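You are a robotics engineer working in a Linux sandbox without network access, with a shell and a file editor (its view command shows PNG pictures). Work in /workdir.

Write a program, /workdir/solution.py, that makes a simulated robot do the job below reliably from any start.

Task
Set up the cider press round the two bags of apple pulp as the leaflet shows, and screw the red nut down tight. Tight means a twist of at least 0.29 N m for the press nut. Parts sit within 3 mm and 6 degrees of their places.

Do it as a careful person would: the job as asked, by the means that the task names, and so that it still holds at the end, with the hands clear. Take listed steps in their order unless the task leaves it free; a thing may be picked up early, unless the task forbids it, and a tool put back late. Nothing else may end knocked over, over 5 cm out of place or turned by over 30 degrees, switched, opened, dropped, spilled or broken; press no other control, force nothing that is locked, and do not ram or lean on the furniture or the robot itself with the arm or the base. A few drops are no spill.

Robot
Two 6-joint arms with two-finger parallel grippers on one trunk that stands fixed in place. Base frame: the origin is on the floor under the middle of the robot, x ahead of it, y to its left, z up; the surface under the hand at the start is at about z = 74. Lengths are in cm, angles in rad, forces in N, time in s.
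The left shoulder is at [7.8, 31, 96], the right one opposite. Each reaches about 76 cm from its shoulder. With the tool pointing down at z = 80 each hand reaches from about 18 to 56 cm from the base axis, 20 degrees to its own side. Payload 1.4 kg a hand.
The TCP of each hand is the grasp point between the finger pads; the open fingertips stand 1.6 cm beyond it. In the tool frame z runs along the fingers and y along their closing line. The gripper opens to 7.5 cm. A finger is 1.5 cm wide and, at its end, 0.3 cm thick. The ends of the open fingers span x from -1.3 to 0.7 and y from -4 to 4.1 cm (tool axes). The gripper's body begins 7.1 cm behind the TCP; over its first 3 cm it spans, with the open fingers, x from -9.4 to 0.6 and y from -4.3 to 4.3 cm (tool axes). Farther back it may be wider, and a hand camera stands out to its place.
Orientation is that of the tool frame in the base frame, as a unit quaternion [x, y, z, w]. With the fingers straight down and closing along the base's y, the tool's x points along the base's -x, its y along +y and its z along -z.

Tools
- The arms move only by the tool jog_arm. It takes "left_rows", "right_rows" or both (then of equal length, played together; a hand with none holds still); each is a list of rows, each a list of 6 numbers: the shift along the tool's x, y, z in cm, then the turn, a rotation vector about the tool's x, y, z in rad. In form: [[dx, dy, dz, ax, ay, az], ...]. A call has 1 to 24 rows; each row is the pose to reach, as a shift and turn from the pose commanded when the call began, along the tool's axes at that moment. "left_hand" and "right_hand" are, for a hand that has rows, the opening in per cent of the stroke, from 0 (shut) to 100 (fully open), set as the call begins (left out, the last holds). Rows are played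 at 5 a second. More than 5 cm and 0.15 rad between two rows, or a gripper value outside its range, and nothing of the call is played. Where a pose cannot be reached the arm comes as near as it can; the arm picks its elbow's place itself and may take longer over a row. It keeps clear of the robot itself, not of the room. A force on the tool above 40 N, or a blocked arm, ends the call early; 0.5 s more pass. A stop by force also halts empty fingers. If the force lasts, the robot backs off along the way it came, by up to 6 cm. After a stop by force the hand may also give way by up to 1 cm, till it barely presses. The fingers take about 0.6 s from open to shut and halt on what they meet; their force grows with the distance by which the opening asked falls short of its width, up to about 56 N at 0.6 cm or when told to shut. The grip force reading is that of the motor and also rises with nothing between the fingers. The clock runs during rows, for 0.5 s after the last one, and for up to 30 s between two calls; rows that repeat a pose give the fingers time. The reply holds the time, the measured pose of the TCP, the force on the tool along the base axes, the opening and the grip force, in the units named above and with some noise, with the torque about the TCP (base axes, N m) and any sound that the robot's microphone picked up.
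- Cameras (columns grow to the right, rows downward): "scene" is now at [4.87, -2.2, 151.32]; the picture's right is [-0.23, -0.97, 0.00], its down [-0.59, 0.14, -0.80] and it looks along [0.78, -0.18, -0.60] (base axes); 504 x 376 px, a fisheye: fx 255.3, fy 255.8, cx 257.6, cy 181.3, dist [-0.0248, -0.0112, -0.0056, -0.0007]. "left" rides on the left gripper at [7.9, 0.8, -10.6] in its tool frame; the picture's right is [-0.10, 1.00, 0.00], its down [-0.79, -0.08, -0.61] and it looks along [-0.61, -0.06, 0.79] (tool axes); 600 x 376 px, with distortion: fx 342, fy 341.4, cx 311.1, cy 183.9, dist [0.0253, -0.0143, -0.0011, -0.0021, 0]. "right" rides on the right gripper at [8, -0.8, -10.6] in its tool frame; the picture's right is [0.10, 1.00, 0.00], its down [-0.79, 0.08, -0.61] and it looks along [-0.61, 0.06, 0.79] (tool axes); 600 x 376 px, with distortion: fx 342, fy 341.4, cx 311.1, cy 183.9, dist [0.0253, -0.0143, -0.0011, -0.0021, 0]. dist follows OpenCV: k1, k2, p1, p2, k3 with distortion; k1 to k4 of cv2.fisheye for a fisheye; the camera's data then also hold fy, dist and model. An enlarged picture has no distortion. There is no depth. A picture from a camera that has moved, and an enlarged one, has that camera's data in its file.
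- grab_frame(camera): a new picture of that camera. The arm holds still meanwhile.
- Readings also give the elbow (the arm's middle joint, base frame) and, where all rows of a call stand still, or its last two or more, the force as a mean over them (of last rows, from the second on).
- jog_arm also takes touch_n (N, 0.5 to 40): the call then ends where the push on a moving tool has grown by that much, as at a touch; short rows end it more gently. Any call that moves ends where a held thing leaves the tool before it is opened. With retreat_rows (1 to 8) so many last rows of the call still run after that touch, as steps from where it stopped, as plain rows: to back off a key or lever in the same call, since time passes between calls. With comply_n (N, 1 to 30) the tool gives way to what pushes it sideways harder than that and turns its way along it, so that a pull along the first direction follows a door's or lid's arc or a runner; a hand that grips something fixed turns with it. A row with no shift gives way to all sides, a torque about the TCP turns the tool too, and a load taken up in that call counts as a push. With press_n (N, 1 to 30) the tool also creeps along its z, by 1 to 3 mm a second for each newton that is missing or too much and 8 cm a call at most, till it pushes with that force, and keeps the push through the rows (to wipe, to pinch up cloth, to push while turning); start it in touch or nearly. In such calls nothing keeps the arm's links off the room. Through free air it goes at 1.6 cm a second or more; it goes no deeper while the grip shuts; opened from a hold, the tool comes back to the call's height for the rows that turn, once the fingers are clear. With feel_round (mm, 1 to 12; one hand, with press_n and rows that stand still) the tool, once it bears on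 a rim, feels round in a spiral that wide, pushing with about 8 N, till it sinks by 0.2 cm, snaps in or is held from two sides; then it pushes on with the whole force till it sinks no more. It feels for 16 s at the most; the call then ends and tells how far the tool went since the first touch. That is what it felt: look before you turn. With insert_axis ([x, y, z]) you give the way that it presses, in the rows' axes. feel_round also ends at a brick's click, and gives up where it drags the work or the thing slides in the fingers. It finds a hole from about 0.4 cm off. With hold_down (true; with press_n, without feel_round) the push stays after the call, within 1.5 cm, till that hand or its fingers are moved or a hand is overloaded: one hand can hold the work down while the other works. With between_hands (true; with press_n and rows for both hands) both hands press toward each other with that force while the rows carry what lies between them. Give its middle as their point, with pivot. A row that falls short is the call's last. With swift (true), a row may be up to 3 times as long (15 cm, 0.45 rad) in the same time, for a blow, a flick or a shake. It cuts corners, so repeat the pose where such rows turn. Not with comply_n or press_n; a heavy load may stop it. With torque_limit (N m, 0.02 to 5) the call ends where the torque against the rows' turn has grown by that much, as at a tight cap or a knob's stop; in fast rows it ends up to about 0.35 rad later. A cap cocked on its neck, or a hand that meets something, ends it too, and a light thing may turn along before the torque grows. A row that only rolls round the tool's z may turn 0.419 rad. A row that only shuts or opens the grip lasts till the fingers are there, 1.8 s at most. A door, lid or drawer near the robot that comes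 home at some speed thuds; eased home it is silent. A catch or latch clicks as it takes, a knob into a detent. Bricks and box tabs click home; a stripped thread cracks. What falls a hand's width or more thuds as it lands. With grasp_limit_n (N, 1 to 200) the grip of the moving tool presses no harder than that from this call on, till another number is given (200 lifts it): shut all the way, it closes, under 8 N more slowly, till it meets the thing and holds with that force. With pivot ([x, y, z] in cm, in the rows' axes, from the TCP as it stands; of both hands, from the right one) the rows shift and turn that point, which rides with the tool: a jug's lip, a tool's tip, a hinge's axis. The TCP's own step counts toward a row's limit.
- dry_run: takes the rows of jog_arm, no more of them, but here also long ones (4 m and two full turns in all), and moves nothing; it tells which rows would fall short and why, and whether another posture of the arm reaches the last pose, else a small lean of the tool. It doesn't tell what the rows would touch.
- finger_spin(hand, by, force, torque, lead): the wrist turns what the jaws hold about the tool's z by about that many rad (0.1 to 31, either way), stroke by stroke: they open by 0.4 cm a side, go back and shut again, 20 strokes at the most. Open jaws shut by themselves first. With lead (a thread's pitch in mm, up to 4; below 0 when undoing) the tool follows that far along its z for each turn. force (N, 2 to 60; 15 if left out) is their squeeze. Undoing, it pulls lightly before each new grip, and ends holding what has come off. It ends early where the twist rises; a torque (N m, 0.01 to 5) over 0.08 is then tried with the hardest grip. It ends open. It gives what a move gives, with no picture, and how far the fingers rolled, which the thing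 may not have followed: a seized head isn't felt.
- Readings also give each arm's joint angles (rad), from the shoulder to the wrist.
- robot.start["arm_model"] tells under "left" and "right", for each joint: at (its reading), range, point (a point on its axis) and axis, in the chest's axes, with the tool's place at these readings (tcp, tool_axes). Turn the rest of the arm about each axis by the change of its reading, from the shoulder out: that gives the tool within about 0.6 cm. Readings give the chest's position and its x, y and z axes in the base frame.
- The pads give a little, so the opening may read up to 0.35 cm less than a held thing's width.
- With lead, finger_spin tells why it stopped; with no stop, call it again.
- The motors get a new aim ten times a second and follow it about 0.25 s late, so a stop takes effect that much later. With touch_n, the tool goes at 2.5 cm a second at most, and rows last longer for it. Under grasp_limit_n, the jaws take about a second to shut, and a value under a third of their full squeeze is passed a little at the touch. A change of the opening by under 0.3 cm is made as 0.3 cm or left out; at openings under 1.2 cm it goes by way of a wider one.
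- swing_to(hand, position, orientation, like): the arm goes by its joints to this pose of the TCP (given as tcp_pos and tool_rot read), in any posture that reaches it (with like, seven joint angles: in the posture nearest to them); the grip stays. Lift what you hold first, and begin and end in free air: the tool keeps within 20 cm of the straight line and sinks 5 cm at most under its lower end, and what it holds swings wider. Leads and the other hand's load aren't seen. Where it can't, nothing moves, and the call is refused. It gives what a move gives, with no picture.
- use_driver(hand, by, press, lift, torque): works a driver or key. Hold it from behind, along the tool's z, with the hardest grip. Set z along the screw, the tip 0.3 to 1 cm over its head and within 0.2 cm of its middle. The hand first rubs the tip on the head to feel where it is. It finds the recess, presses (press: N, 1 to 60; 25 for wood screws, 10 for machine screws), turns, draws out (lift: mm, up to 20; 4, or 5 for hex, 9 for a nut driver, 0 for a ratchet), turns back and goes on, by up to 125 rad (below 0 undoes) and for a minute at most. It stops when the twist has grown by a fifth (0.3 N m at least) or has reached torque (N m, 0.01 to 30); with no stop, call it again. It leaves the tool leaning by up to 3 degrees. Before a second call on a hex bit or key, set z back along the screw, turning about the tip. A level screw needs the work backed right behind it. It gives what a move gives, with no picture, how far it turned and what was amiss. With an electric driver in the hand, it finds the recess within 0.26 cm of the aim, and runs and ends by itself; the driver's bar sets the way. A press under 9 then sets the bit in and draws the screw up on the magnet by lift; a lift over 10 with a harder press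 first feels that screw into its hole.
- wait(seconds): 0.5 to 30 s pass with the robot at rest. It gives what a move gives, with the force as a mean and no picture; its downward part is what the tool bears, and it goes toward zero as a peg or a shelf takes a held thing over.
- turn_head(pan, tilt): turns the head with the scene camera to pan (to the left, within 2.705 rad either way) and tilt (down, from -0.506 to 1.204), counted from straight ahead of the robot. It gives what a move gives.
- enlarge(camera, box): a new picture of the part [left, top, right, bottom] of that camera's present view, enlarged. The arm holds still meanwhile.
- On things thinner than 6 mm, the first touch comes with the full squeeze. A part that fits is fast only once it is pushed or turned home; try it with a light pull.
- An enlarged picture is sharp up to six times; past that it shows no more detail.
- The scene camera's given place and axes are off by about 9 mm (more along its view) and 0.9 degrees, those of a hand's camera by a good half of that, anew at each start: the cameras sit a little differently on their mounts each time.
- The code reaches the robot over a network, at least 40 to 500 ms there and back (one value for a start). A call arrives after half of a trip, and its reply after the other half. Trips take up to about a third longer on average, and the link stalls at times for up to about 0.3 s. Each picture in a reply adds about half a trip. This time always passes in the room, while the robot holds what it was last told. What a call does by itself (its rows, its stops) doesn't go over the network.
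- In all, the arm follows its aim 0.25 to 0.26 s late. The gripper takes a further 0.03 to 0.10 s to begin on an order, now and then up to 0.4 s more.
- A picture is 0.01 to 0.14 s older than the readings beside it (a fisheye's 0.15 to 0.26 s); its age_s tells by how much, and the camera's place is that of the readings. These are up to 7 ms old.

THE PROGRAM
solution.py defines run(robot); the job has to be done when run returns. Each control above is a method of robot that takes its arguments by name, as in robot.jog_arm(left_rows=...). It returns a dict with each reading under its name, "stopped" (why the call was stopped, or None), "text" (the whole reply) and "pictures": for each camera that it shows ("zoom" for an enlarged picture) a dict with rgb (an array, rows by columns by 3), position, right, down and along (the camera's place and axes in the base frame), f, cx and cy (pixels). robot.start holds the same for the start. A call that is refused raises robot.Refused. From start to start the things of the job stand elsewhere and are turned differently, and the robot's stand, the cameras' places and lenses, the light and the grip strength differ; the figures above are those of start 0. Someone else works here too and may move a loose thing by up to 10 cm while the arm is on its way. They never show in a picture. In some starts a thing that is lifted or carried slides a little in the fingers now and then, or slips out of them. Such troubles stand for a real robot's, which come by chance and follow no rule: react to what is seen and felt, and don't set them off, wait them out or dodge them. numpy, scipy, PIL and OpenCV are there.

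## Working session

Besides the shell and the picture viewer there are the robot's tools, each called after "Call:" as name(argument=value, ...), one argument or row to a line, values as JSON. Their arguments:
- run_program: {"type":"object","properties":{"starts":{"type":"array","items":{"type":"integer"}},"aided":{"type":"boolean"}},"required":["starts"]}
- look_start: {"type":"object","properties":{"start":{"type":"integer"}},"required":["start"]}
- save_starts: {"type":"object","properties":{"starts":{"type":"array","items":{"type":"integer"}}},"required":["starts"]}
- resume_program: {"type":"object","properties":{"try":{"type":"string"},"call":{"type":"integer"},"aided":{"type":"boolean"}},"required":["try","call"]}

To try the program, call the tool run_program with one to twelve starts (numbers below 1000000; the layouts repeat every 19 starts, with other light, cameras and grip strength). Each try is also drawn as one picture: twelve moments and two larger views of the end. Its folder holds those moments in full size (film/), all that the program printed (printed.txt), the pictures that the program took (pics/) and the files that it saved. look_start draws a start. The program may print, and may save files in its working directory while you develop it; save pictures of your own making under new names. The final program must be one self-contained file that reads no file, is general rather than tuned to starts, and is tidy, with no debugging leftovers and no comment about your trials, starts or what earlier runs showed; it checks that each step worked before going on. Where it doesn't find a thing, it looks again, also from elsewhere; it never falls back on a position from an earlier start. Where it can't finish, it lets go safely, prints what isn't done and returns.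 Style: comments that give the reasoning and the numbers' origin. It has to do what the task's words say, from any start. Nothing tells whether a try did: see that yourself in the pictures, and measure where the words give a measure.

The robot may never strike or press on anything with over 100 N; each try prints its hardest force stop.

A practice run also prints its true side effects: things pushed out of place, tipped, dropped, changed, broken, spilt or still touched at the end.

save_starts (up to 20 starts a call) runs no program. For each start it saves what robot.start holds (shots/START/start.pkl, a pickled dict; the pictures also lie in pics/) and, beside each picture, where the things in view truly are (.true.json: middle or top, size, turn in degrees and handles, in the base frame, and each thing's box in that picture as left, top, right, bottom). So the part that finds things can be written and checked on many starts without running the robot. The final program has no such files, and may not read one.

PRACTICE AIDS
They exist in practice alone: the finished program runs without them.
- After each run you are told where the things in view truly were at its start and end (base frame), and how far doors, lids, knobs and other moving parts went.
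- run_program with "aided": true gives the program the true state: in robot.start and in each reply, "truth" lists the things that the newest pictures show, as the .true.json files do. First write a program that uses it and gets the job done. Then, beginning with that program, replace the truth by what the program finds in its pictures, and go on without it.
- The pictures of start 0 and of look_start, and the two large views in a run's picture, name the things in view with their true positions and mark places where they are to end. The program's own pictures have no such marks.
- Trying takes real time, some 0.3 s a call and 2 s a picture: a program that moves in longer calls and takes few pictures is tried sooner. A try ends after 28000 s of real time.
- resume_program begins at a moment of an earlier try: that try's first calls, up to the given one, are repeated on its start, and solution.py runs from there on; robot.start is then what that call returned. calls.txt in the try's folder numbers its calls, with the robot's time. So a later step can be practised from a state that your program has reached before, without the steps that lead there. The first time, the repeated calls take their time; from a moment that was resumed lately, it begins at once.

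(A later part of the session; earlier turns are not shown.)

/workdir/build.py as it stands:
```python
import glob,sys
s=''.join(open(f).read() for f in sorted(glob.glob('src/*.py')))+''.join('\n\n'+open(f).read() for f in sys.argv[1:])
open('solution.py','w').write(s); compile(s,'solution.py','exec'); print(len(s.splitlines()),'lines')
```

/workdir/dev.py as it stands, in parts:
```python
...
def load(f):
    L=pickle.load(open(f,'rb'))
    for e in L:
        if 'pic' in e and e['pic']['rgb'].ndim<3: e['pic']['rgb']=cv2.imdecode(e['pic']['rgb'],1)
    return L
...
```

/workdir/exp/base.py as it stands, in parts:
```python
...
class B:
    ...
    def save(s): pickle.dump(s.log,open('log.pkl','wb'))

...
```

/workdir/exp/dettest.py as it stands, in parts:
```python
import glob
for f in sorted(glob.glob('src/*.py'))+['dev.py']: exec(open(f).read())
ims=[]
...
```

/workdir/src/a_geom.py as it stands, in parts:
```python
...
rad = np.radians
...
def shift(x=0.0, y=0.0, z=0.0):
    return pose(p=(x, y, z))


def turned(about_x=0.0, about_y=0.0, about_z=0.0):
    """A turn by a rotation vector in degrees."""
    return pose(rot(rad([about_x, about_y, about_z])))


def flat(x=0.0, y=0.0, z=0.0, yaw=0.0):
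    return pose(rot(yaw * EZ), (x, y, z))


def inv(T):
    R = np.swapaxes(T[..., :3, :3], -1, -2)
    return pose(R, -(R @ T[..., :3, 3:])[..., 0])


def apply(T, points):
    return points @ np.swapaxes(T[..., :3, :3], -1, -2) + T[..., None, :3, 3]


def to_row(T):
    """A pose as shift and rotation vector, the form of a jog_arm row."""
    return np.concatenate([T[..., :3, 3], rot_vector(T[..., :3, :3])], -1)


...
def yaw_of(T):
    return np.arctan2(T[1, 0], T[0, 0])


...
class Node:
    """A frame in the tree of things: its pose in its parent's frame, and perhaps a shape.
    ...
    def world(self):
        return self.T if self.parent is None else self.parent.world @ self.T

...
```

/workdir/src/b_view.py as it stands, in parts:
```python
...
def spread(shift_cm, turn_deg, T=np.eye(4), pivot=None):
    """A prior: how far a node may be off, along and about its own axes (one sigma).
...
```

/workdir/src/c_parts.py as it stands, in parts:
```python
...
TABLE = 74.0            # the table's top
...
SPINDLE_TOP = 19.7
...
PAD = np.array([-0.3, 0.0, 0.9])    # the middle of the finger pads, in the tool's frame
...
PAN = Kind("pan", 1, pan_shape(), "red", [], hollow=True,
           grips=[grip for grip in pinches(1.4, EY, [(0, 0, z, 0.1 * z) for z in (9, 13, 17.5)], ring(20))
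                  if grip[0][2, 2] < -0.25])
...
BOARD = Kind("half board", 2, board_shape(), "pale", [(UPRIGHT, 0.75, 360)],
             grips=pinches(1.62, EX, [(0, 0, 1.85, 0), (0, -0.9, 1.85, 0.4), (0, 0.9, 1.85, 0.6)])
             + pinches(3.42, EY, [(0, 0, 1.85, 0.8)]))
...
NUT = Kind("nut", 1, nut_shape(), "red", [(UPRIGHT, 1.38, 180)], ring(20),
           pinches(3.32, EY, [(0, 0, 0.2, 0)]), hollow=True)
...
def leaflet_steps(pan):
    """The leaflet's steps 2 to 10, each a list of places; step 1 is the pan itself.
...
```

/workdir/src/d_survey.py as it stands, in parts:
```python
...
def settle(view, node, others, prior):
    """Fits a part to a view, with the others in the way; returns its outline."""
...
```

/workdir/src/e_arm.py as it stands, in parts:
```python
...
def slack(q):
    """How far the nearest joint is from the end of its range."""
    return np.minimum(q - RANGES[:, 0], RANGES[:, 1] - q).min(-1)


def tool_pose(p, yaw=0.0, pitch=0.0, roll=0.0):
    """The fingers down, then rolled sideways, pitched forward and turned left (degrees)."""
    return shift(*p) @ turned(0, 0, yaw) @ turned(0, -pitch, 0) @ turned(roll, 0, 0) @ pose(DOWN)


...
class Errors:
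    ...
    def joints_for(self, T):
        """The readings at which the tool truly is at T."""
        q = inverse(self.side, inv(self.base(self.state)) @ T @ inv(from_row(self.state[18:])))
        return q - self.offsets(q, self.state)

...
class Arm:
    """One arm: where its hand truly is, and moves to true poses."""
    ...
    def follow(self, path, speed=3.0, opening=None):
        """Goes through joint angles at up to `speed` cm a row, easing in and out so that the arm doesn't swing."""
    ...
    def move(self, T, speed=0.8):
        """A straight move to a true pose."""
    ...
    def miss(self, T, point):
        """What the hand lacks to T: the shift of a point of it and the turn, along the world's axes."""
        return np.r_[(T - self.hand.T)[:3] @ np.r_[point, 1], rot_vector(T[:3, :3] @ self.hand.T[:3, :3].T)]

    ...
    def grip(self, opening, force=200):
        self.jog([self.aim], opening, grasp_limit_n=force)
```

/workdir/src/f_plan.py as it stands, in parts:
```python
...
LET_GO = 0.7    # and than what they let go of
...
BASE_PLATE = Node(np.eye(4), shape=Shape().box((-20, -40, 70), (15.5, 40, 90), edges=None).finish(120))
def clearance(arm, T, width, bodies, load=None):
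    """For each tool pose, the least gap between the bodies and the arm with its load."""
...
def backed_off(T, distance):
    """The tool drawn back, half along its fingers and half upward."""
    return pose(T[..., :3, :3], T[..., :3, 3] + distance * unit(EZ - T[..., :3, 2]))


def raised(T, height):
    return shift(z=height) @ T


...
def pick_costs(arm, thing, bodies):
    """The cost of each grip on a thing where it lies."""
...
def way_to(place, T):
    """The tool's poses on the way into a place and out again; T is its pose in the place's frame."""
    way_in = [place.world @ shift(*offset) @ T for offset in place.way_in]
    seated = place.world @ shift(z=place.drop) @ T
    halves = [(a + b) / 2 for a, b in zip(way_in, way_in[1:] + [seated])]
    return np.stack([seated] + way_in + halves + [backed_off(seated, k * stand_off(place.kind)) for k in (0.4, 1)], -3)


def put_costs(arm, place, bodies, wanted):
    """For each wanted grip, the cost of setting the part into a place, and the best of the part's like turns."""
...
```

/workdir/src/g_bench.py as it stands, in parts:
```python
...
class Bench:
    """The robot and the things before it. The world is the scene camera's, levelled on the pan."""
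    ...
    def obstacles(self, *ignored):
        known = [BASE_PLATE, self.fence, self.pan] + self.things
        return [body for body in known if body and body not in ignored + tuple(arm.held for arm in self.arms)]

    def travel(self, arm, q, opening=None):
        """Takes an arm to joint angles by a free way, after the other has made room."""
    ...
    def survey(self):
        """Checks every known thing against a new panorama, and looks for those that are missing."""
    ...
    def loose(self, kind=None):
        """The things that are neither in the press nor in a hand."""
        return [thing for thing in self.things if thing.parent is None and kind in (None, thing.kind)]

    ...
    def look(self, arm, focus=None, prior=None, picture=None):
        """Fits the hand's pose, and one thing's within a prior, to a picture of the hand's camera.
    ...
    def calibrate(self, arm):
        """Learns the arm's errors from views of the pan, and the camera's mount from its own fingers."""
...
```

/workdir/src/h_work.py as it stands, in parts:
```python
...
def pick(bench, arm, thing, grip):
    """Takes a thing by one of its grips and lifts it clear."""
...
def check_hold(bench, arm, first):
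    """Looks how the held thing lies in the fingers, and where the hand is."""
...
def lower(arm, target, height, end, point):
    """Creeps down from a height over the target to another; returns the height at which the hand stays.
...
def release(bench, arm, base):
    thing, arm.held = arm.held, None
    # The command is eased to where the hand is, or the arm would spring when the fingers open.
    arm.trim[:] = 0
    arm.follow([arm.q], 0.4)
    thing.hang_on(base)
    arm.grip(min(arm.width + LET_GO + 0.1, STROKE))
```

```bash
cd /workdir; cat > exp/map.py <<'E'
import glob,types
for f in sorted(glob.glob('src/*.py'))+['dev.py']: exec(open(f).read())
rb=types.SimpleNamespace(start=pickle.load(open('shots/0/start.pkl','rb'))); arms=[Arm(rb,'left'),Arm(rb,'right')]
yaw=float(sys.argv[1])
for y in (4,-3,-10,-16):
  for x in (42,45,48,51,54,57):
    pan=Node(flat(x,y,TABLE,rad(yaw)),kind=PAN); things=[]; out=[]
    for step in leaflet_steps(pan):
        o=[]
        for p in sorted(step,key=lambda p:-p.world[0,3]):
            w=np.ones(len(p.kind.grips),bool)
            cs=[put_costs(a,p,[pan,BASE_PLATE]+things,w)[0] for a in arms]; c=np.minimum(*cs)
            o.append('%4.1f'%(c+p.kind.costs).min() if np.isfinite(c.min()) else ' -- '); things.append(Node(p.T,pan,kind=p.kind))
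        out.append(p.kind.name[:2]+' '+' '.join(o))
    print(x,y,' | '.join(out),flush=True)
E
export OMP_NUM_THREADS=1 OPENBLAS_NUM_THREADS=1; (python3 exp/map.py -90 > /tmp/a.txt 2>&1 &  python3 exp/map.py -70 >/tmp/b.txt 2>&1; wait); cat /tmp/a.txt; echo; cat /tmp/b.txt
```

```text
42 4 ba  2.6  2.4 | st  1.1  0.3  0.3  0.3  0.0 | st  0.8  0.3  0.3  0.1  0.3 | ho  1.6 | ha  3.1  0.6 | bl  4.0  4.0 | dr  0.3 | wa  1.7 | nu  0.3
45 4 ba  2.5  3.1 | st  1.2  0.8  0.3  0.3  0.0 | st  0.8  0.6  0.3  0.3  0.3 | ho  1.7 | ha  --   0.6 | bl  4.0  4.0 | dr  0.6 | wa  2.1 | nu  0.3
48 4 ba  2.4  3.8 | st  2.0  0.8  0.3  0.3  0.0 | st  1.1  0.8  0.7  0.3  0.3 | ho  2.0 | ha  --   0.6 | bl  4.0  4.0 | dr  0.6 | wa  2.1 | nu  0.3
51 4 ba  2.3  3.7 | st  3.9  1.1  0.8  0.3  0.3 | st  1.4  0.8  0.8  0.7  0.3 | ho  2.1 | ha  --   0.6 | bl  4.0  4.0 | dr  1.1 | wa  2.4 | nu  0.6
54 4 ba  3.8  3.5 | st  --   1.6  0.8  0.8  0.8 | st  1.6  1.1  1.1  0.8  0.9 | ho  2.2 | ha  --   0.6 | bl  4.0  4.0 | dr  1.7 | wa  2.6 | nu  0.6
57 4 ba  --   3.4 | st  --   1.6  1.1  0.8  1.1 | st  2.3  1.1  1.1  0.8  1.1 | ho  2.2 | ha  --   0.6 | bl  4.0  4.0 | dr  3.1 | wa  3.2 | nu  1.1
42 -3 ba  2.8  2.6 | st  1.1  0.8  0.3  0.3  0.0 | st  0.3  0.3  0.3  0.0  0.3 | ho  1.6 | ha  --   0.6 | bl  4.0  4.0 | dr  0.3 | wa  1.7 | nu  0.3
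45 -3 ba  2.6  3.3 | st  1.3  0.8  0.4  0.3  0.3 | st  0.8  0.3  0.3  0.0  0.3 | ho  1.6 | ha  --   0.6 | bl  4.0  4.0 | dr  0.6 | wa  2.1 | nu  0.3
48 -3 ba  2.5  4.2 | st  2.2  1.1  0.8  0.5  0.3 | st  0.8  0.3  0.3  0.1  0.3 | ho  2.0 | ha  --   0.6 | bl  4.0  4.0 | dr  0.6 | wa  2.1 | nu  0.5
51 -3 ba  2.4  3.8 | st  3.9  1.1  0.8  0.8  0.8 | st  1.1  0.8  0.3  0.4  0.3 | ho  2.1 | ha  --   0.6 | bl  4.0  4.0 | dr  1.1 | wa  2.5 | nu  0.6
54 -3 ba  3.9  3.7 | st  --   1.6  1.1  1.0  0.8 | st  1.6  0.8  0.8  1.0  0.9 | ho  2.2 | ha  --   0.6 | bl  4.0  4.0 | dr  1.8 | wa  2.8 | nu  0.6
57 -3 ba  --   3.5 | st  --   2.3  1.1  1.1  0.8 | st  1.6  1.1  0.8  1.1  1.1 | ho  2.2 | ha  --   0.6 | bl  4.0  4.0 | dr  3.1 | wa  3.2 | nu  1.1
42 -10 ba  1.8  2.4 | st  0.5  1.1  0.3  0.3  0.3 | st  0.3  0.3  0.3  0.0  0.3 | ho  1.6 | ha  1.9  0.6 | bl  4.0  4.0 | dr  0.3 | wa  1.7 | nu  0.3
45 -10 ba  1.8  2.4 | st  0.4  1.1  0.8  0.3  0.3 | st  0.3  0.3  0.3  0.0  0.3 | ho  1.8 | ha  2.8  0.6 | bl  4.0  4.0 | dr  0.5 | wa  1.8 | nu  0.3
48 -10 ba  1.7  2.6 | st  1.6  1.4  1.0  0.3  0.3 | st  0.8  0.3  0.3  0.0  0.3 | ho  2.0 | ha  --   0.6 | bl  4.0  4.0 | dr  0.6 | wa  1.7 | nu  0.3
51 -10 ba  1.8  2.9 | st  --   1.6  1.1  0.8  0.3 | st  1.1  0.5  0.3  0.0  0.3 | ho  2.0 | ha  --   0.6 | bl  4.0  4.0 | dr  0.7 | wa  1.7 | nu  0.3
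54 -10 ba  4.4  2.8 | st  --   2.1  1.1  0.8  0.4 | st  1.1  0.8  0.3  0.1  0.3 | ho  2.0 | ha  --   0.6 | bl  4.0  4.0 | dr  1.5 | wa  2.3 | nu  0.6
57 -10 ba  --   2.7 | st  --   2.3  1.6  1.1  0.8 | st  1.6  0.8  0.8  0.3  0.9 | ho  2.2 | ha  --   0.6 | bl  4.0  4.0 | dr  4.1 | wa  3.2 | nu  0.6
42 -16 ba  1.6  2.4 | st  0.1  0.1  0.3  0.3  0.3 | st  0.3  0.3  0.3  0.1  0.3 | ho  1.6 | ha  1.1  0.6 | bl  3.9  4.0 | dr  0.3 | wa  1.3 | nu  0.3
45 -16 ba  1.6  2.4 | st  0.3  0.6  0.3  0.3  0.3 | st  0.3  0.3  0.3  0.1  0.3 | ho  1.6 | ha  1.9  0.6 | bl  4.0  4.0 | dr  0.3 | wa  1.4 | nu  0.3
48 -16 ba  1.6  2.4 | st  1.3  1.6  0.8  0.3  0.3 | st  0.8  0.3  0.3  0.1  0.3 | ho  1.7 | ha  --   0.6 | bl  4.0  4.0 | dr  0.7 | wa  1.7 | nu  0.3
51 -16 ba  1.8  2.4 | st  4.0  2.3  0.8  0.3  0.3 | st  1.0  0.3  0.3  0.2  0.3 | ho  2.0 | ha  --   0.6 | bl  4.0  4.0 | dr  1.3 | wa  2.2 | nu  0.3
54 -16 ba  --   2.4 | st  --   2.3  1.1  0.8  0.3 | st  1.1  0.8  0.3  0.3  0.3 | ho  2.0 | ha  --   0.6 | bl  4.0  4.0 | dr  2.1 | wa  2.4 | nu  0.6
57 -16 ba  --   2.5 | st  --   3.1  1.6  0.8  0.5 | st  1.6  0.8  0.7  0.5  0.6 | ho  2.0 | ha  --   0.6 | bl  4.0  4.0 | dr  --  | wa  3.0 | nu  0.6

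42 4 ba  2.0  2.8 | st  0.8  0.3  0.3  0.1  0.0 | st  1.1  0.6  0.3  0.0  0.3 | ho  2.0 | ha  2.3  0.6 | bl  3.9  4.0 | dr  0.3 | wa  1.7 | nu  0.3
45 4 ba  2.9  2.6 | st  0.8  0.3  0.3  0.2  0.0 | st  1.1  0.8  0.3  0.1  0.3 | ho  2.0 | ha  --   0.6 | bl  4.0  4.0 | dr  0.3 | wa  1.7 | nu  0.3
48 4 ba  2.9  2.5 | st  1.1  0.8  0.3  0.3  0.3 | st  1.6  0.8  0.8  0.1  0.3 | ho  2.1 | ha  --   0.6 | bl  4.0  4.0 | dr  0.4 | wa  1.8 | nu  0.3
51 4 ba  2.9  4.6 | st  1.6  0.8  0.3  0.3  0.5 | st  2.3  1.1  0.8  0.4  0.3 | ho  2.1 | ha  --   0.6 | bl  4.0  4.0 | dr  0.6 | wa  2.1 | nu  0.6
54 4 ba  2.9  --  | st  2.3  1.1  0.8  0.8  1.1 | st  2.9  1.1  1.1  0.8  0.9 | ho  2.2 | ha  --   0.6 | bl  4.0  4.0 | dr  1.1 | wa  2.6 | nu  0.6
57 4 ba  2.9  --  | st  3.1  1.1  0.8  1.0  1.1 | st  3.5  1.6  1.1  1.1  0.9 | ho  2.2 | ha  --   0.6 | bl  4.0  4.0 | dr  1.1 | wa  2.6 | nu  1.1
42 -3 ba  1.6  2.4 | st  0.9  0.3  0.3  0.0  0.3 | st  0.8  0.3  0.3  0.2  0.3 | ho  1.8 | ha  --   0.5 | bl  3.3  3.5 | dr  0.3 | wa  1.7 | nu  0.3
45 -3 ba  2.5  2.4 | st  1.1  0.8  0.3  0.1  0.3 | st  1.1  0.3  0.3  0.3  0.3 | ho  2.0 | ha  --   0.6 | bl  3.7  3.9 | dr  0.6 | wa  2.1 | nu  0.3
48 -3 ba  2.9  2.4 | st  1.6  0.8  0.7  0.1  0.3 | st  1.4  0.8  0.3  0.3  0.3 | ho  2.0 | ha  --   0.6 | bl  4.0  4.0 | dr  0.6 | wa  2.1 | nu  0.5
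51 -3 ba  2.9  2.7 | st  1.6  1.1  0.8  0.3  0.3 | st  1.6  0.8  0.7  0.3  0.7 | ho  2.0 | ha  --   0.6 | bl  4.0  4.0 | dr  1.1 | wa  2.6 | nu  0.6
54 -3 ba  2.9  --  | st  2.3  1.1  0.8  0.6  0.8 | st  2.3  1.1  0.8  0.8  1.1 | ho  2.2 | ha  --   0.6 | bl  4.0  4.0 | dr  1.1 | wa  2.6 | nu  0.6
57 -3 ba  2.9  --  | st  3.1  1.6  1.1  1.1  0.8 | st  3.1  1.1  0.8  1.1  1.1 | ho  2.5 | ha  --   0.6 | bl  4.0  4.0 | dr  1.8 | wa  3.2 | nu  1.1
42 -10 ba  1.6  2.4 | st  1.1  0.3  0.3  0.3  0.3 | st  0.3  0.3  0.3  0.3  0.3 | ho  1.6 | ha  1.9  0.6 | bl  4.0  3.4 | dr  0.6 | wa  2.1 | nu  0.3
45 -10 ba  1.6  2.4 | st  1.3  0.6  0.3  0.3  0.3 | st  0.8  0.3  0.3  0.3  0.3 | ho  1.6 | ha  3.3  0.6 | bl  4.0  3.4 | dr  0.8 | wa  2.2 | nu  0.3
48 -10 ba  2.9  2.4 | st  1.6  1.1  0.8  0.3  0.3 | st  1.1  0.6  0.3  0.3  0.3 | ho  1.7 | ha  --   0.6 | bl  4.0  3.8 | dr  1.1 | wa  2.1 | nu  0.3
51 -10 ba  2.9  2.4 | st  2.3  1.1  0.8  0.3  0.3 | st  1.6  0.8  0.3  0.3  0.3 | ho  1.9 | ha  --   0.6 | bl  4.0  4.0 | dr  1.1 | wa  2.2 | nu  0.3
54 -10 ba  2.9  3.1 | st  3.1  1.6  1.1  0.8  0.3 | st  2.3  1.1  0.8  0.3  0.8 | ho  2.0 | ha  --   0.6 | bl  4.0  4.0 | dr  1.8 | wa  2.8 | nu  0.6
57 -10 ba  2.9  --  | st  3.7  1.6  1.1  0.8  0.8 | st  3.1  1.1  0.8  0.8  1.6 | ho  2.0 | ha  --   0.6 | bl  4.0  4.0 | dr  2.0 | wa  3.4 | nu  0.6
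42 -16 ba  1.6  2.4 | st  0.7  0.3  0.3  0.3  0.3 | st  0.3  0.3  0.3  0.3  0.3 | ho  1.4 | ha  1.3  0.6 | bl  4.0  4.0 | dr  1.0 | wa  1.7 | nu  0.3
45 -16 ba  1.6  2.4 | st  1.3  0.8  0.3  0.3  0.3 | st  0.8  0.3  0.3  0.3  0.3 | ho  1.5 | ha  1.9  0.6 | bl  4.0  4.0 | dr  1.1 | wa  1.8 | nu  0.3
48 -16 ba  2.3  2.4 | st  1.3  1.1  0.3  0.3  0.3 | st  1.1  0.3  0.3  0.3  0.3 | ho  1.6 | ha  --   0.6 | bl  4.0  4.0 | dr  1.8 | wa  1.9 | nu  0.3
51 -16 ba  2.9  2.4 | st  3.1  1.4  0.8  0.3  0.3 | st  1.2  0.8  0.3  0.3  0.3 | ho  1.7 | ha  --   0.6 | bl  4.0  4.0 | dr  1.8 | wa  2.2 | nu  0.3
54 -16 ba  2.9  2.5 | st  3.5  1.6  0.8  0.3  0.3 | st  2.1  0.8  0.3  0.3  0.4 | ho  1.9 | ha  --   0.6 | bl  4.0  4.0 | dr  2.5 | wa  2.2 | nu  0.6
57 -16 ba  4.3  3.4 | st  --   2.3  1.1  0.8  0.3 | st  4.0  1.1  0.8  0.3  0.9 | ho  2.0 | ha  --   0.6 | bl  4.0  4.0 | dr  3.1 | wa  2.8 | nu  0.6
```

```bash
cd /workdir; cat > exp/t3.py <<'E'
import glob,types
for f in sorted(glob.glob('src/*.py'))+['dev.py']: exec(open(f).read())
rb=types.SimpleNamespace(start=pickle.load(open('shots/0/start.pkl','rb'))); arms=[Arm(rb,'left'),Arm(rb,'right')]
pan=Node(flat(48,-3,TABLE,rad(-90)),kind=PAN); steps=leaflet_steps(pan)
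things=[Node(p.T,pan,kind=p.kind) for s in steps[:4] for p in s]; p=steps[4][0]; print(p.world[:3,3])
a=arms[1]
for g,(G,w) in enumerate(zip(BOARD.grips,BOARD.widths)):
    if w<3 or G[2,2]>-0.3: continue
    W=way_to(p,G); print(g,W[0][:3,2],W[0][:3,0],slack(a.errors.joints_for(W)).round(2),'pan',clearance(a,W,w+LET_GO,[pan]).round(1),'oth',clearance(a,W,w+LET_GO,things).round(1))
E
python3 exp/t3.py
```

```text
[51.52 -3.   84.25]
180 [ 0.  0. -1.] [-0.  1.  0.] [-0.09 -0.34 -0.34 -0.34 -0.34 -0.34 -0.34] pan [-1.7  0.8 -0.9 -0.1 -1.4 -1.4 -0.5] oth [0.5 3.  2.6 3.  1.3 1.4 3. ]
181 [-0.     0.208 -0.978] [-0.     0.978  0.208] [ 0.08 -0.24  0.08  0.04  0.08  0.08  0.09] pan [-1.   0.9 -0.8 -0.  -1.  -0.8 -0.3] oth [0.5 3.  2.6 3.  1.3 1.4 3. ]
182 [-0.     0.407 -0.914] [-0.     0.914  0.407] [0.12 0.13 0.12 0.12 0.12 0.13 0.14] pan [-0.3  1.  -0.3  0.3 -0.3  0.   0.3] oth [0.2 3.  2.6 3.  1.3 1.4 3. ]
183 [-0.     0.588 -0.809] [-0.     0.809  0.588] [0.14 0.15 0.14 0.14 0.14 0.15 0.17] pan [0.1 1.3 0.1 0.7 0.1 0.3 0.5] oth [-0.6  3.   2.3  2.8  1.   1.1  3. ]
184 [-0.     0.743 -0.669] [-0.     0.669  0.743] [0.13 0.15 0.13 0.14 0.13 0.16 0.19] pan [0.1 1.6 0.1 0.9 0.1 0.4 0.7] oth [-1.2  1.4  0.6  0.9 -0.6 -0.6  2.1]
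185 [-0.     0.866 -0.5  ] [-0.     0.5    0.866] [0.08 0.09 0.08 0.09 0.08 0.12 0.17] pan [0.2 1.7 0.2 0.9 0.2 0.4 1.1] oth [-1.6 -0.3 -1.  -0.7 -1.5 -1.3  0.5]
186 [-0.     0.951 -0.309] [-0.     0.309  0.951] [-0.08 -0.07 -0.08 -0.08 -0.08 -0.03  0.06] pan [-0.2  1.7  0.3  1.   0.3  0.5  1.4] oth [-1.3 -1.4 -1.3 -1.4 -1.5 -1.4 -0.4]
204 [ 0.    -0.951 -0.309] [-0.     0.309 -0.951] [-0.96 -1.02 -1.01 -1.01 -0.98 -0.98 -1.02] pan [0.2 1.6 0.2 0.9 0.2 0.6 1.6] oth [-0.4  3.   2.3  2.6  1.   0.7  2.5]
205 [ 0.    -0.866 -0.5  ] [-0.     0.5   -0.866] [-0.76 -0.82 -0.81 -0.81 -0.79 -0.79 -0.83] pan [-0.2  1.4 -0.1  0.7 -0.1  0.5  1.3] oth [0.1 3.  2.3 2.6 1.  0.9 2.7]
206 [ 0.    -0.743 -0.669] [-0.     0.669 -0.743] [-0.58 -0.64 -0.64 -0.64 -0.61 -0.61 -0.66] pan [-1.1  1.2 -0.4  0.4 -0.9 -0.5  0.8] oth [0.4 3.  2.3 2.6 1.  1.  2.9]
207 [ 0.    -0.588 -0.809] [-0.     0.809 -0.588] [-0.43 -0.49 -0.49 -0.49 -0.46 -0.46 -0.51] pan [-1.4  1.1 -0.6  0.2 -1.1 -0.9  0.1] oth [0.4 3.  2.3 2.6 1.  1.1 3. ]
208 [ 0.    -0.407 -0.914] [-0.     0.914 -0.407] [-0.34 -0.37 -0.36 -0.36 -0.34 -0.34 -0.38] pan [-1.8  1.  -0.8  0.1 -1.2 -1.3 -0.3] oth [0.5 3.  2.4 2.7 1.1 1.2 3. ]
209 [ 0.    -0.208 -0.978] [-0.     0.978 -0.208] [-0.34 -0.34 -0.34 -0.34 -0.34 -0.34 -0.34] pan [-1.5  0.9 -0.9 -0.1 -1.3 -1.2 -0.4] oth [0.5 3.  2.5 2.8 1.2 1.3 3. ]
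210 [ 0.  0. -1.] [ 0. -1.  0.] [-0.34 -0.34 -0.34 -0.34 -0.34 -0.34 -0.34] pan [-1.7  0.8 -0.9 -0.1 -1.4 -1.4 -0.5] oth [0.5 3.  2.6 3.  1.3 1.4 3. ]
211 [-0.     0.208 -0.978] [ 0.    -0.978 -0.208] [-0.34 -0.34 -0.34 -0.34 -0.34 -0.34 -0.34] pan [-1.5  0.9 -0.9 -0.1 -1.3 -1.2 -0.4] oth [0.5 3.  2.5 2.8 1.2 1.3 3. ]
212 [-0.     0.407 -0.914] [ 0.    -0.914 -0.407] [ 0.15 -0.34 -0.08 -0.34  0.05  0.08 -0.1 ] pan [-1.8  1.  -0.8  0.1 -1.2 -1.3 -0.3] oth [0.5 3.  2.4 2.7 1.1 1.2 3. ]
213 [-0.     0.588 -0.809] [ 0.    -0.809 -0.588] [0.45 0.08 0.33 0.22 0.39 0.41 0.34] pan [-1.4  1.1 -0.6  0.2 -1.1 -0.9  0.1] oth [0.4 3.  2.3 2.6 1.  1.1 3. ]
214 [-0.     0.743 -0.669] [ 0.    -0.669 -0.743] [0.65 0.4  0.57 0.49 0.61 0.63 0.57] pan [-1.1  1.2 -0.4  0.4 -0.9 -0.5  0.8] oth [0.4 3.  2.3 2.6 1.  1.  2.9]
215 [-0.     0.866 -0.5  ] [ 0.    -0.5   -0.866] [0.56 0.56 0.56 0.56 0.56 0.55 0.54] pan [-0.2  1.4 -0.1  0.7 -0.1  0.5  1.3] oth [0.1 3.  2.3 2.6 1.  0.9 2.7]
216 [-0.     0.951 -0.309] [ 0.    -0.309 -0.951] [0.36 0.36 0.36 0.36 0.36 0.35 0.33] pan [0.2 1.6 0.2 0.9 0.2 0.6 1.6] oth [-0.4  3.   2.3  2.6  1.   0.7  2.5]
234 [ 0.    -0.951 -0.309] [ 0.    -0.309  0.951] [-0.86 -0.91 -0.9  -0.91 -0.88 -0.88 -0.92] pan [-0.2  1.7  0.3  1.   0.3  0.5  1.4] oth [-1.3 -1.4 -1.3 -1.4 -1.5 -1.4 -0.4]
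235 [ 0.    -0.866 -0.5  ] [ 0.    -0.5    0.866] [-0.67 -0.73 -0.72 -0.73 -0.7  -0.7  -0.74] pan [0.2 1.7 0.2 0.9 0.2 0.4 1.1] oth [-1.6 -0.3 -1.  -0.7 -1.5 -1.3  0.5]
236 [ 0.    -0.743 -0.669] [ 0.    -0.669  0.743] [-0.52 -0.57 -0.57 -0.57 -0.54 -0.54 -0.59] pan [0.1 1.6 0.1 0.9 0.1 0.4 0.7] oth [-1.2  1.4  0.6  0.9 -0.6 -0.6  2.1]
237 [ 0.    -0.588 -0.809] [ 0.    -0.809  0.588] [-0.38 -0.44 -0.43 -0.44 -0.41 -0.41 -0.45] pan [0.1 1.3 0.1 0.7 0.1 0.3 0.5] oth [-0.6  3.   2.3  2.8  1.   1.1  3. ]
238 [ 0.    -0.407 -0.914] [ 0.    -0.914  0.407] [-0.34 -0.34 -0.34 -0.34 -0.34 -0.34 -0.34] pan [-0.3  1.  -0.3  0.3 -0.3  0.   0.3] oth [0.2 3.  2.6 3.  1.3 1.4 3. ]
239 [ 0.    -0.208 -0.978] [ 0.    -0.978  0.208] [-0.34 -0.34 -0.34 -0.34 -0.34 -0.34 -0.34] pan [-1.   0.9 -0.8 -0.  -1.  -0.8 -0.3] oth [0.5 3.  2.6 3.  1.3 1.4 3. ]
```

```bash
cd /workdir; sed -i 's/for y in (4,-3,-10,-16)/for y in (0,-8,-15)/; s/for x in (42,45,48,51,54,57)/for x in (45,48,51,54,57)/' exp/map.py; export OMP_NUM_THREADS=1 OPENBLAS_NUM_THREADS=1; (for a in -45 -20 0; do echo yaw $a; python3 exp/map.py $a; done > /tmp/a.txt 2>&1 &  for a in -135 -160; do echo yaw $a; python3 exp/map.py $a; done >/tmp/b.txt 2>&1; wait); cat /tmp/a.txt /tmp/b.txt | awk '{ if ($1=="yaw") print; else print $1,$2,"ba",$4,$5,"st",$8,$15,"ha",$25,$26,"bl",$29,$30,"dr",$33,"wa",$36,"nu",$39}'
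```

```text
yaw -45
45 0 ba 2.9 2.4 st 0.8 2.0 ha -- 0.6 bl 4.0 3.9 dr 0.3 wa 1.7 nu 0.3
48 0 ba 2.9 2.6 st 0.8 2.7 ha -- 0.6 bl 4.0 4.0 dr 0.6 wa 2.1 nu 0.6
51 0 ba 2.9 3.2 st 1.1 -- ha -- 0.6 bl 4.0 4.0 dr 0.6 wa 2.1 nu 0.6
54 0 ba 2.9 -- st 1.1 -- ha -- 0.6 bl 4.0 4.0 dr 0.8 wa 2.2 nu 0.9
57 0 ba 2.9 -- st 1.6 -- ha -- 0.6 bl 4.0 4.0 dr 1.1 wa 2.6 nu 1.1
45 -8 ba 1.6 2.4 st 1.0 1.7 ha -- 0.6 bl 4.0 4.0 dr 0.6 wa 2.1 nu 0.3
48 -8 ba 1.8 2.4 st 1.1 -- ha -- 0.6 bl 4.0 4.0 dr 0.6 wa 2.1 nu 0.3
51 -8 ba 2.9 2.5 st 1.2 -- ha -- 0.6 bl 4.0 4.0 dr 1.1 wa 2.5 nu 0.6
54 -8 ba 2.9 2.5 st 1.6 -- ha -- 0.6 bl 4.0 4.0 dr 1.1 wa 2.6 nu 0.6
57 -8 ba 2.9 2.7 st 1.8 -- ha -- 0.6 bl 4.0 4.0 dr 1.8 wa 3.2 nu 0.6
45 -15 ba 1.6 2.4 st 0.3 1.3 ha 1.9 0.6 bl 4.0 4.0 dr 0.3 wa 1.4 nu 0.3
48 -15 ba 1.6 2.4 st 0.6 -- ha -- 0.6 bl 4.0 4.0 dr 0.5 wa 1.6 nu 0.3
51 -15 ba 1.8 2.9 st 1.6 -- ha -- 0.6 bl 4.0 4.0 dr 0.6 wa 1.9 nu 0.3
54 -15 ba 1.9 3.3 st 2.3 -- ha -- 0.6 bl 4.0 4.0 dr 0.9 wa 2.1 nu 0.6
57 -15 ba 2.8 3.5 st 2.3 -- ha -- 0.6 bl 4.0 4.0 dr 1.4 wa 2.4 nu 0.6
yaw -20
45 0 ba 2.4 3.9 st 0.3 1.6 ha 0.7 0.6 bl 4.0 3.1 dr 0.3 wa 1.7 nu 0.3
48 0 ba 2.8 4.9 st 0.8 2.1 ha 3.0 0.6 bl 4.0 3.7 dr 0.6 wa 2.1 nu 0.6
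51 0 ba 2.9 -- st 0.8 3.1 ha -- 0.6 bl 4.0 4.0 dr 0.6 wa 2.1 nu 0.6
54 0 ba 2.9 -- st 1.0 -- ha -- 0.6 bl 4.3 4.0 dr 0.7 wa 2.2 nu 1.0
57 0 ba 2.9 -- st 1.1 -- ha -- 0.7 bl 4.5 4.0 dr 1.1 wa 2.6 nu 1.1
45 -8 ba 2.9 2.7 st 0.8 0.9 ha 1.8 0.6 bl 4.0 3.3 dr 0.3 wa 1.7 nu 0.3
48 -8 ba 2.9 -- st 0.8 1.1 ha -- 0.6 bl 4.0 4.0 dr 0.3 wa 1.7 nu 0.3
51 -8 ba 2.9 -- st 1.1 3.4 ha -- 0.6 bl 4.0 4.0 dr 0.6 wa 2.1 nu 0.6
54 -8 ba 2.9 -- st 1.1 -- ha -- 0.6 bl 4.0 4.0 dr 0.6 wa 2.1 nu 0.6
57 -8 ba 2.9 -- st 1.6 -- ha -- 0.6 bl 4.3 4.0 dr 1.1 wa 2.6 nu 0.6
45 -15 ba 2.9 2.4 st 0.3 0.3 ha 1.5 0.6 bl 4.0 4.0 dr 0.3 wa 1.7 nu 0.3
48 -15 ba 2.9 3.0 st 0.8 1.2 ha 2.6 0.6 bl 4.0 4.0 dr 0.3 wa 1.7 nu 0.3
51 -15 ba 2.9 -- st 1.1 4.2 ha -- 0.6 bl 4.0 4.0 dr 0.3 wa 1.7 nu 0.3
54 -15 ba 2.9 -- st 1.1 -- ha -- 0.6 bl 4.0 4.0 dr 0.6 wa 2.1 nu 0.6
57 -15 ba 2.9 -- st 1.6 -- ha -- 0.6 bl 4.3 4.0 dr 0.6 wa 2.1 nu 0.6
yaw 0
45 0 ba 2.9 -- st 0.3 1.1 ha 0.6 0.6 bl 4.0 4.0 dr 0.3 wa 1.7 nu 0.3
48 0 ba 2.9 -- st 0.3 1.6 ha 0.6 0.6 bl 4.1 4.0 dr 0.6 wa 2.1 nu 0.6
51 0 ba 2.9 -- st 0.8 1.6 ha 0.6 0.6 bl 4.4 4.0 dr 0.6 wa 2.1 nu 0.6
54 0 ba 2.9 -- st 0.8 2.3 ha 1.1 1.1 bl -- 4.0 dr 1.1 wa 2.6 nu 1.0
57 0 ba 2.9 -- st 1.1 3.1 ha 3.2 3.2 bl -- 4.4 dr 1.1 wa 2.6 nu 1.1
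45 -8 ba 2.9 3.5 st 0.8 0.8 ha 0.6 0.6 bl 3.4 3.6 dr 0.3 wa 1.7 nu 0.3
48 -8 ba 2.9 -- st 0.8 1.1 ha 0.6 0.5 bl 3.3 3.5 dr 0.3 wa 1.7 nu 0.3
51 -8 ba 2.9 -- st 1.1 1.6 ha 1.1 0.4 bl 3.4 3.4 dr 0.3 wa 1.7 nu 0.6
54 -8 ba 2.9 -- st 1.1 2.3 ha 2.7 1.0 bl -- 3.3 dr 0.6 wa 2.1 nu 0.6
57 -8 ba 2.9 -- st 1.5 3.1 ha 4.9 3.6 bl -- 3.4 dr 0.6 wa 2.1 nu 0.6
45 -15 ba 2.9 2.7 st 0.3 0.8 ha 0.7 0.0 bl 2.9 2.9 dr 0.1 wa 1.4 nu 0.3
48 -15 ba 2.9 -- st 0.3 1.1 ha 1.1 0.1 bl 3.1 2.9 dr 0.3 wa 1.7 nu 0.3
51 -15 ba 2.9 -- st 0.8 1.5 ha 2.7 0.3 bl 3.9 2.9 dr 0.3 wa 1.7 nu 0.3
54 -15 ba 2.9 -- st 0.8 1.8 ha 4.1 1.0 bl -- 3.2 dr 0.3 wa 1.7 nu 0.6
57 -15 ba 2.9 -- st 1.1 3.1 ha -- -- bl -- 4.0 dr 0.6 wa 2.1 nu 0.6
yaw -135
45 0 ba 2.9 2.4 st 1.3 0.3 ha -- 0.6 bl 4.0 3.9 dr 0.3 wa 1.7 nu 0.3
48 0 ba 2.9 2.6 st 1.6 0.5 ha -- 0.6 bl 4.0 4.0 dr 0.6 wa 2.1 nu 0.6
51 0 ba 2.9 3.2 st 2.3 0.8 ha -- 0.6 bl 4.0 4.0 dr 0.6 wa 2.1 nu 0.6
54 0 ba 2.9 -- st 3.1 0.8 ha -- 0.6 bl 4.0 4.0 dr 0.8 wa 2.2 nu 0.9
57 0 ba 2.9 -- st -- 1.1 ha -- 0.6 bl 4.0 4.0 dr 1.1 wa 2.6 nu 1.1
45 -8 ba 2.9 -- st 1.1 0.3 ha 1.4 0.1 bl 3.6 2.9 dr 0.3 wa 1.7 nu 0.3
48 -8 ba 2.9 -- st 1.6 0.3 ha -- 0.3 bl 4.0 2.9 dr 0.3 wa 1.7 nu 0.3
51 -8 ba 2.9 -- st 1.7 0.3 ha -- 0.6 bl 4.0 3.1 dr 0.3 wa 1.7 nu 0.6
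54 -8 ba 2.9 -- st 3.1 0.8 ha -- 0.6 bl 4.0 3.4 dr 0.6 wa 2.1 nu 0.6
57 -8 ba 2.9 -- st -- 0.8 ha -- 1.1 bl 4.3 3.6 dr 0.6 wa 2.1 nu 0.6
45 -15 ba 2.9 2.6 st 0.6 0.3 ha 0.8 0.1 bl 2.9 3.0 dr 0.1 wa 1.5 nu 0.3
48 -15 ba 2.9 3.7 st 0.6 0.3 ha 2.3 0.1 bl 3.1 3.1 dr 0.3 wa 1.7 nu 0.3
51 -15 ba 2.9 -- st 1.7 0.3 ha -- 0.4 bl 3.2 3.4 dr 0.3 wa 1.7 nu 0.3
54 -15 ba 2.9 -- st 4.5 0.8 ha -- 0.6 bl 3.4 3.6 dr 0.5 wa 1.9 nu 0.6
57 -15 ba 2.9 -- st -- 0.8 ha -- 0.6 bl 4.4 3.8 dr 0.6 wa 2.1 nu 0.6
yaw -160
45 0 ba 2.4 3.9 st 1.6 0.3 ha 0.7 0.6 bl 4.0 3.1 dr 0.3 wa 1.7 nu 0.3
48 0 ba 2.8 4.9 st 2.1 0.3 ha 3.0 0.6 bl 4.0 3.7 dr 0.6 wa 2.1 nu 0.6
51 0 ba 2.9 -- st 3.1 0.8 ha -- 0.6 bl 4.0 4.0 dr 0.6 wa 2.1 nu 0.6
54 0 ba 2.9 -- st -- 0.8 ha -- 0.6 bl 4.3 4.0 dr 0.7 wa 2.2 nu 1.0
57 0 ba 2.9 -- st -- 1.1 ha -- 0.7 bl 4.5 4.0 dr 1.1 wa 2.6 nu 1.1
45 -8 ba 2.9 3.2 st 0.5 0.3 ha 0.4 0.6 bl 4.0 3.0 dr 0.3 wa 1.7 nu 0.3
48 -8 ba 2.9 3.5 st 2.2 0.3 ha 1.1 0.6 bl 4.0 3.5 dr 0.3 wa 1.7 nu 0.3
51 -8 ba 2.9 4.5 st 4.3 0.3 ha -- 0.6 bl 4.3 4.0 dr 0.3 wa 1.7 nu 0.6
54 -8 ba 2.9 4.8 st -- 0.3 ha -- 1.1 bl 4.4 4.0 dr 0.6 wa 2.1 nu 0.6
57 -8 ba 2.9 -- st -- 0.8 ha -- 1.1 bl -- 4.3 dr 0.6 wa 2.1 nu 0.6
45 -15 ba 2.9 3.1 st 0.3 0.3 ha 0.1 0.1 bl 4.0 3.1 dr 0.1 wa 1.4 nu 0.3
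48 -15 ba 2.9 -- st 1.3 0.3 ha 0.7 0.6 bl 4.3 3.5 dr 0.3 wa 1.7 nu 0.3
51 -15 ba 2.9 -- st 4.3 0.3 ha 3.1 1.1 bl 4.5 4.0 dr 0.3 wa 1.7 nu 0.3
54 -15 ba 2.9 -- st -- 0.3 ha -- 1.1 bl -- 4.3 dr 0.3 wa 1.7 nu 0.6
57 -15 ba 2.9 -- st -- 0.8 ha -- 2.7 bl -- 5.2 dr 0.6 wa 2.1 nu 0.6
```

```bash
cd /workdir
cat > exp/e10.py <<'E'
def drag(robot,bench):
    pan=bench.pan
    costs=[pick_costs(a,pan,bench.obstacles()) for a in bench.arms]
    k=int(np.argmin([c.min() for c in costs])); arm=bench.arms[k]; g=costs[k].argmin()
    bench.calibrate(arm)
    T=pan.world@PAN.grips[g]
    bench.travel(arm,arm.errors.joints_for(backed_off(T,4.5)),4.0); bench.look(arm)
    T=pan.world@PAN.grips[g]
    arm.move(T); arm.settle(T,0.15); arm.grip(0)
    hold=inv(arm.hand.T)@pan.T; P0=pan.T.copy(); X=shift(-7.5,0,0)@T
    arm.follow([arm.errors.joints_for(raised(X,1))],0.5)
    for k in range(4):
        m=arm.miss(X,PAD); print(m,arm.force); arm.trim[:2]+=m[:2]; arm.follow([arm.errors.joints_for(raised(X,1))],0.4)
    arm.trim[:]=0; arm.follow([arm.q],0.4)
    pan.T=arm.hand.T@hold; print(to_row(inv(P0)@pan.T))
    arm.grip(4); arm.move(backed_off(arm.hand.T,5)); pan.T=flat(*pan.T[:2,3],TABLE,yaw_of(pan.T)); bench.survey(); print(to_row(inv(P0)@pan.T))
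def run(robot):
    bench=Bench(robot); bench.survey(); pan=bench.pan
    if pan.T[0,3]>50: return drag(robot,bench)
    arm=bench.arms[1]; bench.calibrate(arm)
    top=apply(pan.T,np.array([[0,0,SPINDLE_TOP]]))[0]
    for dx,w in ((3.5,3.0),(7.0,3.0)):
        T=tool_pose(top+[dx,0,2.5]); bench.travel(arm,arm.errors.joints_for(T),w); arm.settle(T,0.1); bench.look(arm); arm.settle(T,0.1)
        T=raised(T,-6.5); arm.move(T); arm.settle(T,0.1)
        for h in np.arange(0.5,4.6,0.5):
            arm.follow([arm.errors.joints_for(raised(T,-h))],0.4); print('palm',dx,'%.2f'%(top[2]-arm.hand.T[2,3]),end=' ')
        print(); arm.move(raised(T,7))
    nut=bench.loose(NUT)[0]; c=pick_costs(arm,nut,bench.obstacles()); g=c.argmin(); pick(bench,arm,nut,g)
    def target(h,a=0): return pan.world@shift(z=SPINDLE_TOP+1.38+h)@turned(0,0,a)@inv(nut.T)
    A=np.arange(-360,360,10); ok=slack(arm.errors.joints_for(np.array([target(1,a) for a in A])))>0.1; print(A[ok])
    runs=np.split(A[ok],np.flatnonzero(np.diff(A[ok])>10)+1); r=max(runs,key=len); a0=r[-1]; foot=(nut.T@[0,0,-1.38,1])[:3]
    bench.travel(arm,arm.errors.joints_for(target(1.5,a0))); arm.settle(target(1.5,a0),0.2,foot); check_hold(bench,arm,True)
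    arm.move(target(0.35,a0)); arm.settle(target(0.35,a0),0.1,foot); check_hold(bench,arm,False); arm.settle(target(0.35,a0),0.06,foot,8)
    left=lower(arm,target(0,a0),0.35,-1.2,foot); print('left',left)
    for a in range(a0-30,max(r[0],a0-181)-1,-30):
        arm.follow([arm.errors.joints_for(target(left-0.5,a))],1.0); print(a,arm.miss(target(0,a),foot),arm.force,arm.reply['right_moment'])
    print(arm.reply['text'][-300:])
    arm.follow([arm.errors.joints_for(target(left+0.7,a))],0.4); print('pull',arm.miss(target(0,a),foot),arm.force)
    release(bench,arm,pan); arm.move(backed_off(arm.hand.T,4)); nut.doubt=spread(0.2,3); bench.look(arm,nut); print(to_row(nut.T))
E
python3 build.py exp/dbg.py exp/e10.py
```

```text
1806 lines
```

Call:
run_program(
  starts=[22,12],
)

```text
start 22: the program ran to its end; ended at 84 s after 42 calls; force stops 0; side effects: none; picture: runs/018_start22/film.png
truly, at the start (base frame, cm): press pan middle [56.7, 0.0, 83.8], turned -94.0 degrees; oak stave middle [44.4, 25.4, 78.9], turned -15.0 degrees; oak stave middle [40.6, 37.7, 78.9], turned 47.0 degrees; oak stave middle [38.1, 30.6, 78.9], turned 68.0 degrees; oak stave middle [58.5, 28.0, 78.9], turned -90.0 degrees; oak stave middle [64.5, 28.0, 78.9], turned -90.0 degrees; oak stave middle [43.5, 20.2, 78.9], turned -91.0 degrees; oak stave middle [46.5, 21.0, 78.9], turned -90.0 degrees; oak stave middle [54.8, 20.8, 78.9], turned 110.0 degrees; oak stave middle [49.5, 19.5, 78.9], turned -70.0 degrees; oak stave middle [71.0, 15.3, 78.5], turned -177.0 degrees; basket hoop middle [59.3, -32.5, 75.3], turned -90.0 degrees; pulp bag middle [61.5, 34.4, 77.6], turned 174.0 degrees; half board middle [46.6, -35.2, 76.1], turned -90.0 degrees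; press block middle [39.5, -21.0, 75.9], turned 0.0 degrees; pulp bag middle [51.3, 41.7, 77.6], turned -5.0 degrees
truly, at the end (base frame, cm): press pan middle [53.0, -0.7, 83.8], turned -105.0 degrees; oak stave middle [44.4, 25.4, 78.9], turned -15.0 degrees; oak stave middle [40.6, 37.7, 78.9], turned 47.0 degrees; oak stave middle [38.1, 30.6, 78.9], turned 68.0 degrees; oak stave middle [58.5, 28.0, 78.9], turned -90.0 degrees; oak stave middle [64.5, 28.0, 78.9], turned -90.0 degrees; oak stave middle [43.5, 20.2, 78.9], turned -91.0 degrees; oak stave middle [46.5, 21.0, 78.9], turned -90.0 degrees; oak stave middle [54.8, 20.8, 78.9], turned 110.0 degrees; oak stave middle [49.5, 19.5, 78.9], turned -70.0 degrees; oak stave middle [71.0, 15.3, 78.5], turned -177.0 degrees; basket hoop middle [59.3, -32.5, 75.3], turned -90.0 degrees; pulp bag middle [61.5, 34.4, 77.6], turned 174.0 degrees; half board middle [46.6, -35.2, 76.1], turned -90.0 degrees; press block middle [39.5, -21.0, 75.9], turned 0.0 degrees; pulp bag middle [51.3, 41.7, 77.6], turned -5.0 degrees
  L1 survey 20 things 28s
  L2 t46 l 0.00 0.83 hand [ 0.82 -0.18  0.16  3.64  2.57  1.23]
  L3 t52 l 0.00 0.84 hand [ 0.05  0.64  0.54 -0.32  1.75  1.18]
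[-3.79 -0.01 -1.    0.01  0.13 -0.03] [10.7 -3.5 -5.8]
[ 0.04  0.07 -1.35 -0.01  0.14 -0.02] [10.  -3.2 -4.8]
[ 0.2   0.06 -1.35 -0.    0.14 -0.02] [10.  -2.8 -4.5]
[ 0.19 -0.02 -1.28 -0.    0.13 -0.02] [ 4.4  0.4 -5.9]
[ 0.21 -5.46  1.39  0.14  0.01  0.04]
  L4 survey 20 things 2s
[ 1.   -3.68  0.    0.   -0.   -0.19]

start 12: the program crashed; ended at 134 s after 68 calls; force stops 0; side effects: none; picture: runs/018_start12/film.png
truly, at the start (base frame, cm): press pan middle [36.4, -11.0, 83.8], turned -90.0 degrees; oak stave middle [22.4, 15.4, 78.9], turned 105.0 degrees; oak stave middle [39.8, 16.8, 78.9], turned -78.0 degrees; oak stave middle [28.2, 18.9, 78.9], turned 67.0 degrees; oak stave middle [39.6, 33.2, 78.9], turned 176.0 degrees; oak stave middle [54.6, 1.2, 78.5], turned 49.0 degrees; oak stave middle [40.5, 11.9, 78.9], turned -85.0 degrees; oak stave middle [31.5, 11.0, 78.9], turned -90.0 degrees; oak stave middle [37.5, 11.0, 78.9], turned -90.0 degrees; oak stave middle [43.5, 11.0, 78.9], turned -90.0 degrees; oak stave middle [44.8, 14.9, 78.9], turned 173.0 degrees; basket hoop middle [44.3, -42.5, 75.3], turned -90.0 degrees; pulp bag middle [49.1, 28.5, 77.6], turned -144.0 degrees; half board middle [31.6, -45.2, 76.1], turned -90.0 degrees; press block middle [24.5, -31.0, 75.9], turned 0.0 degrees; pulp bag middle [26.9, 27.8, 77.6], turned 16.0 degrees
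truly, at the end (base frame, cm): press pan middle [36.4, -11.0, 83.8], turned -90.0 degrees; oak stave middle [22.4, 15.4, 78.9], turned 105.0 degrees; oak stave middle [39.8, 16.8, 78.9], turned -78.0 degrees; oak stave middle [28.2, 18.9, 78.9], turned 67.0 degrees; oak stave middle [39.6, 33.2, 78.9], turned 176.0 degrees; oak stave middle [54.6, 1.2, 78.5], turned 49.0 degrees; oak stave middle [40.5, 11.9, 78.9], turned -85.0 degrees; oak stave middle [31.5, 11.0, 78.9], turned -90.0 degrees; oak stave middle [37.5, 11.0, 78.9], turned -90.0 degrees; oak stave middle [43.5, 11.0, 78.9], turned -90.0 degrees; oak stave middle [44.8, 14.9, 78.9], turned 173.0 degrees; basket hoop middle [44.3, -42.5, 75.3], turned -90.0 degrees; pulp bag middle [49.1, 28.5, 77.6], turned -144.0 degrees; half board middle [31.6, -45.2, 76.1], turned -90.0 degrees; press block middle [24.5, -31.0, 75.9], turned 0.0 degrees; pulp bag middle [26.9, 27.8, 77.6], turned 16.0 degrees
  L1 survey 20 things 29s
  L2 t49 r 0.00 0.87 hand [-0.29 -0.22 -0.22  1.7  -2.03 -1.23]
  L3 t54 r 0.00 0.82 hand [-0.53 -0.05  0.17 -0.1   0.34 -0.09]
  L4 t61 r 0.00 0.86 hand [ 0.05  0.08  0.1   0.71  0.15 -0.24]
  L5 t69 r 0.00 0.93 hand [-0.04  0.24 -0.06  0.22  0.03 -0.07]
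palm 3.5 4.29 palm 3.5 4.73 palm 3.5 5.33 palm 3.5 5.80 palm 3.5 6.32 palm 3.5 6.77 palm 3.5 7.22 palm 3.5 7.79 palm 3.5 8.23 
  L6 t104 r 0.00 0.95 hand [ 0.02  0.02 -0.04 -0.02 -0.   -0.03]
palm 7.0 4.25 palm 7.0 4.69 palm 7.0 5.26 palm 7.0 5.80 palm 7.0 6.21 palm 7.0 6.80 palm 7.0 7.12 palm 7.0 7.74 palm 7.0 8.33 
Traceback (most recent call last):
  File "solution.py", line 1794, in run
    print(); arm.move(raised(T,7))
             ~~~~~~~~^^^^^^^^^^^^^
  File "solution.py", line 1287, in move
    raise Trouble(f"the {self.name} arm can't reach there")
<run_path>.Trouble: the right arm can't reach there
```

```bash
cd /workdir; ls runs/018_start22/film; python3 - <<'E'
from PIL import Image
import glob
fs=sorted(glob.glob('runs/018_start22/film/*.png')); print(Image.open(fs[0]).size)
a=Image.open('runs/018_start22/L001.jpg').crop((550,100,1450,800)); b=Image.open('runs/018_start22/L004.jpg').crop((550,100,1450,800))
W=Image.new('RGB',(1800,700)); W.paste(a,(0,0)); W.paste(b,(900,0)); W.save('pics/m.png')
E
```

```text
00_0s.png
01_6s.png
02_8s.png
03_41s.png
04_49s.png
05_55s.png
06_61s.png
07_67s.png
08_74s.png
09_82s.png
10_83s.png
11_84s.png
(640, 400)
```

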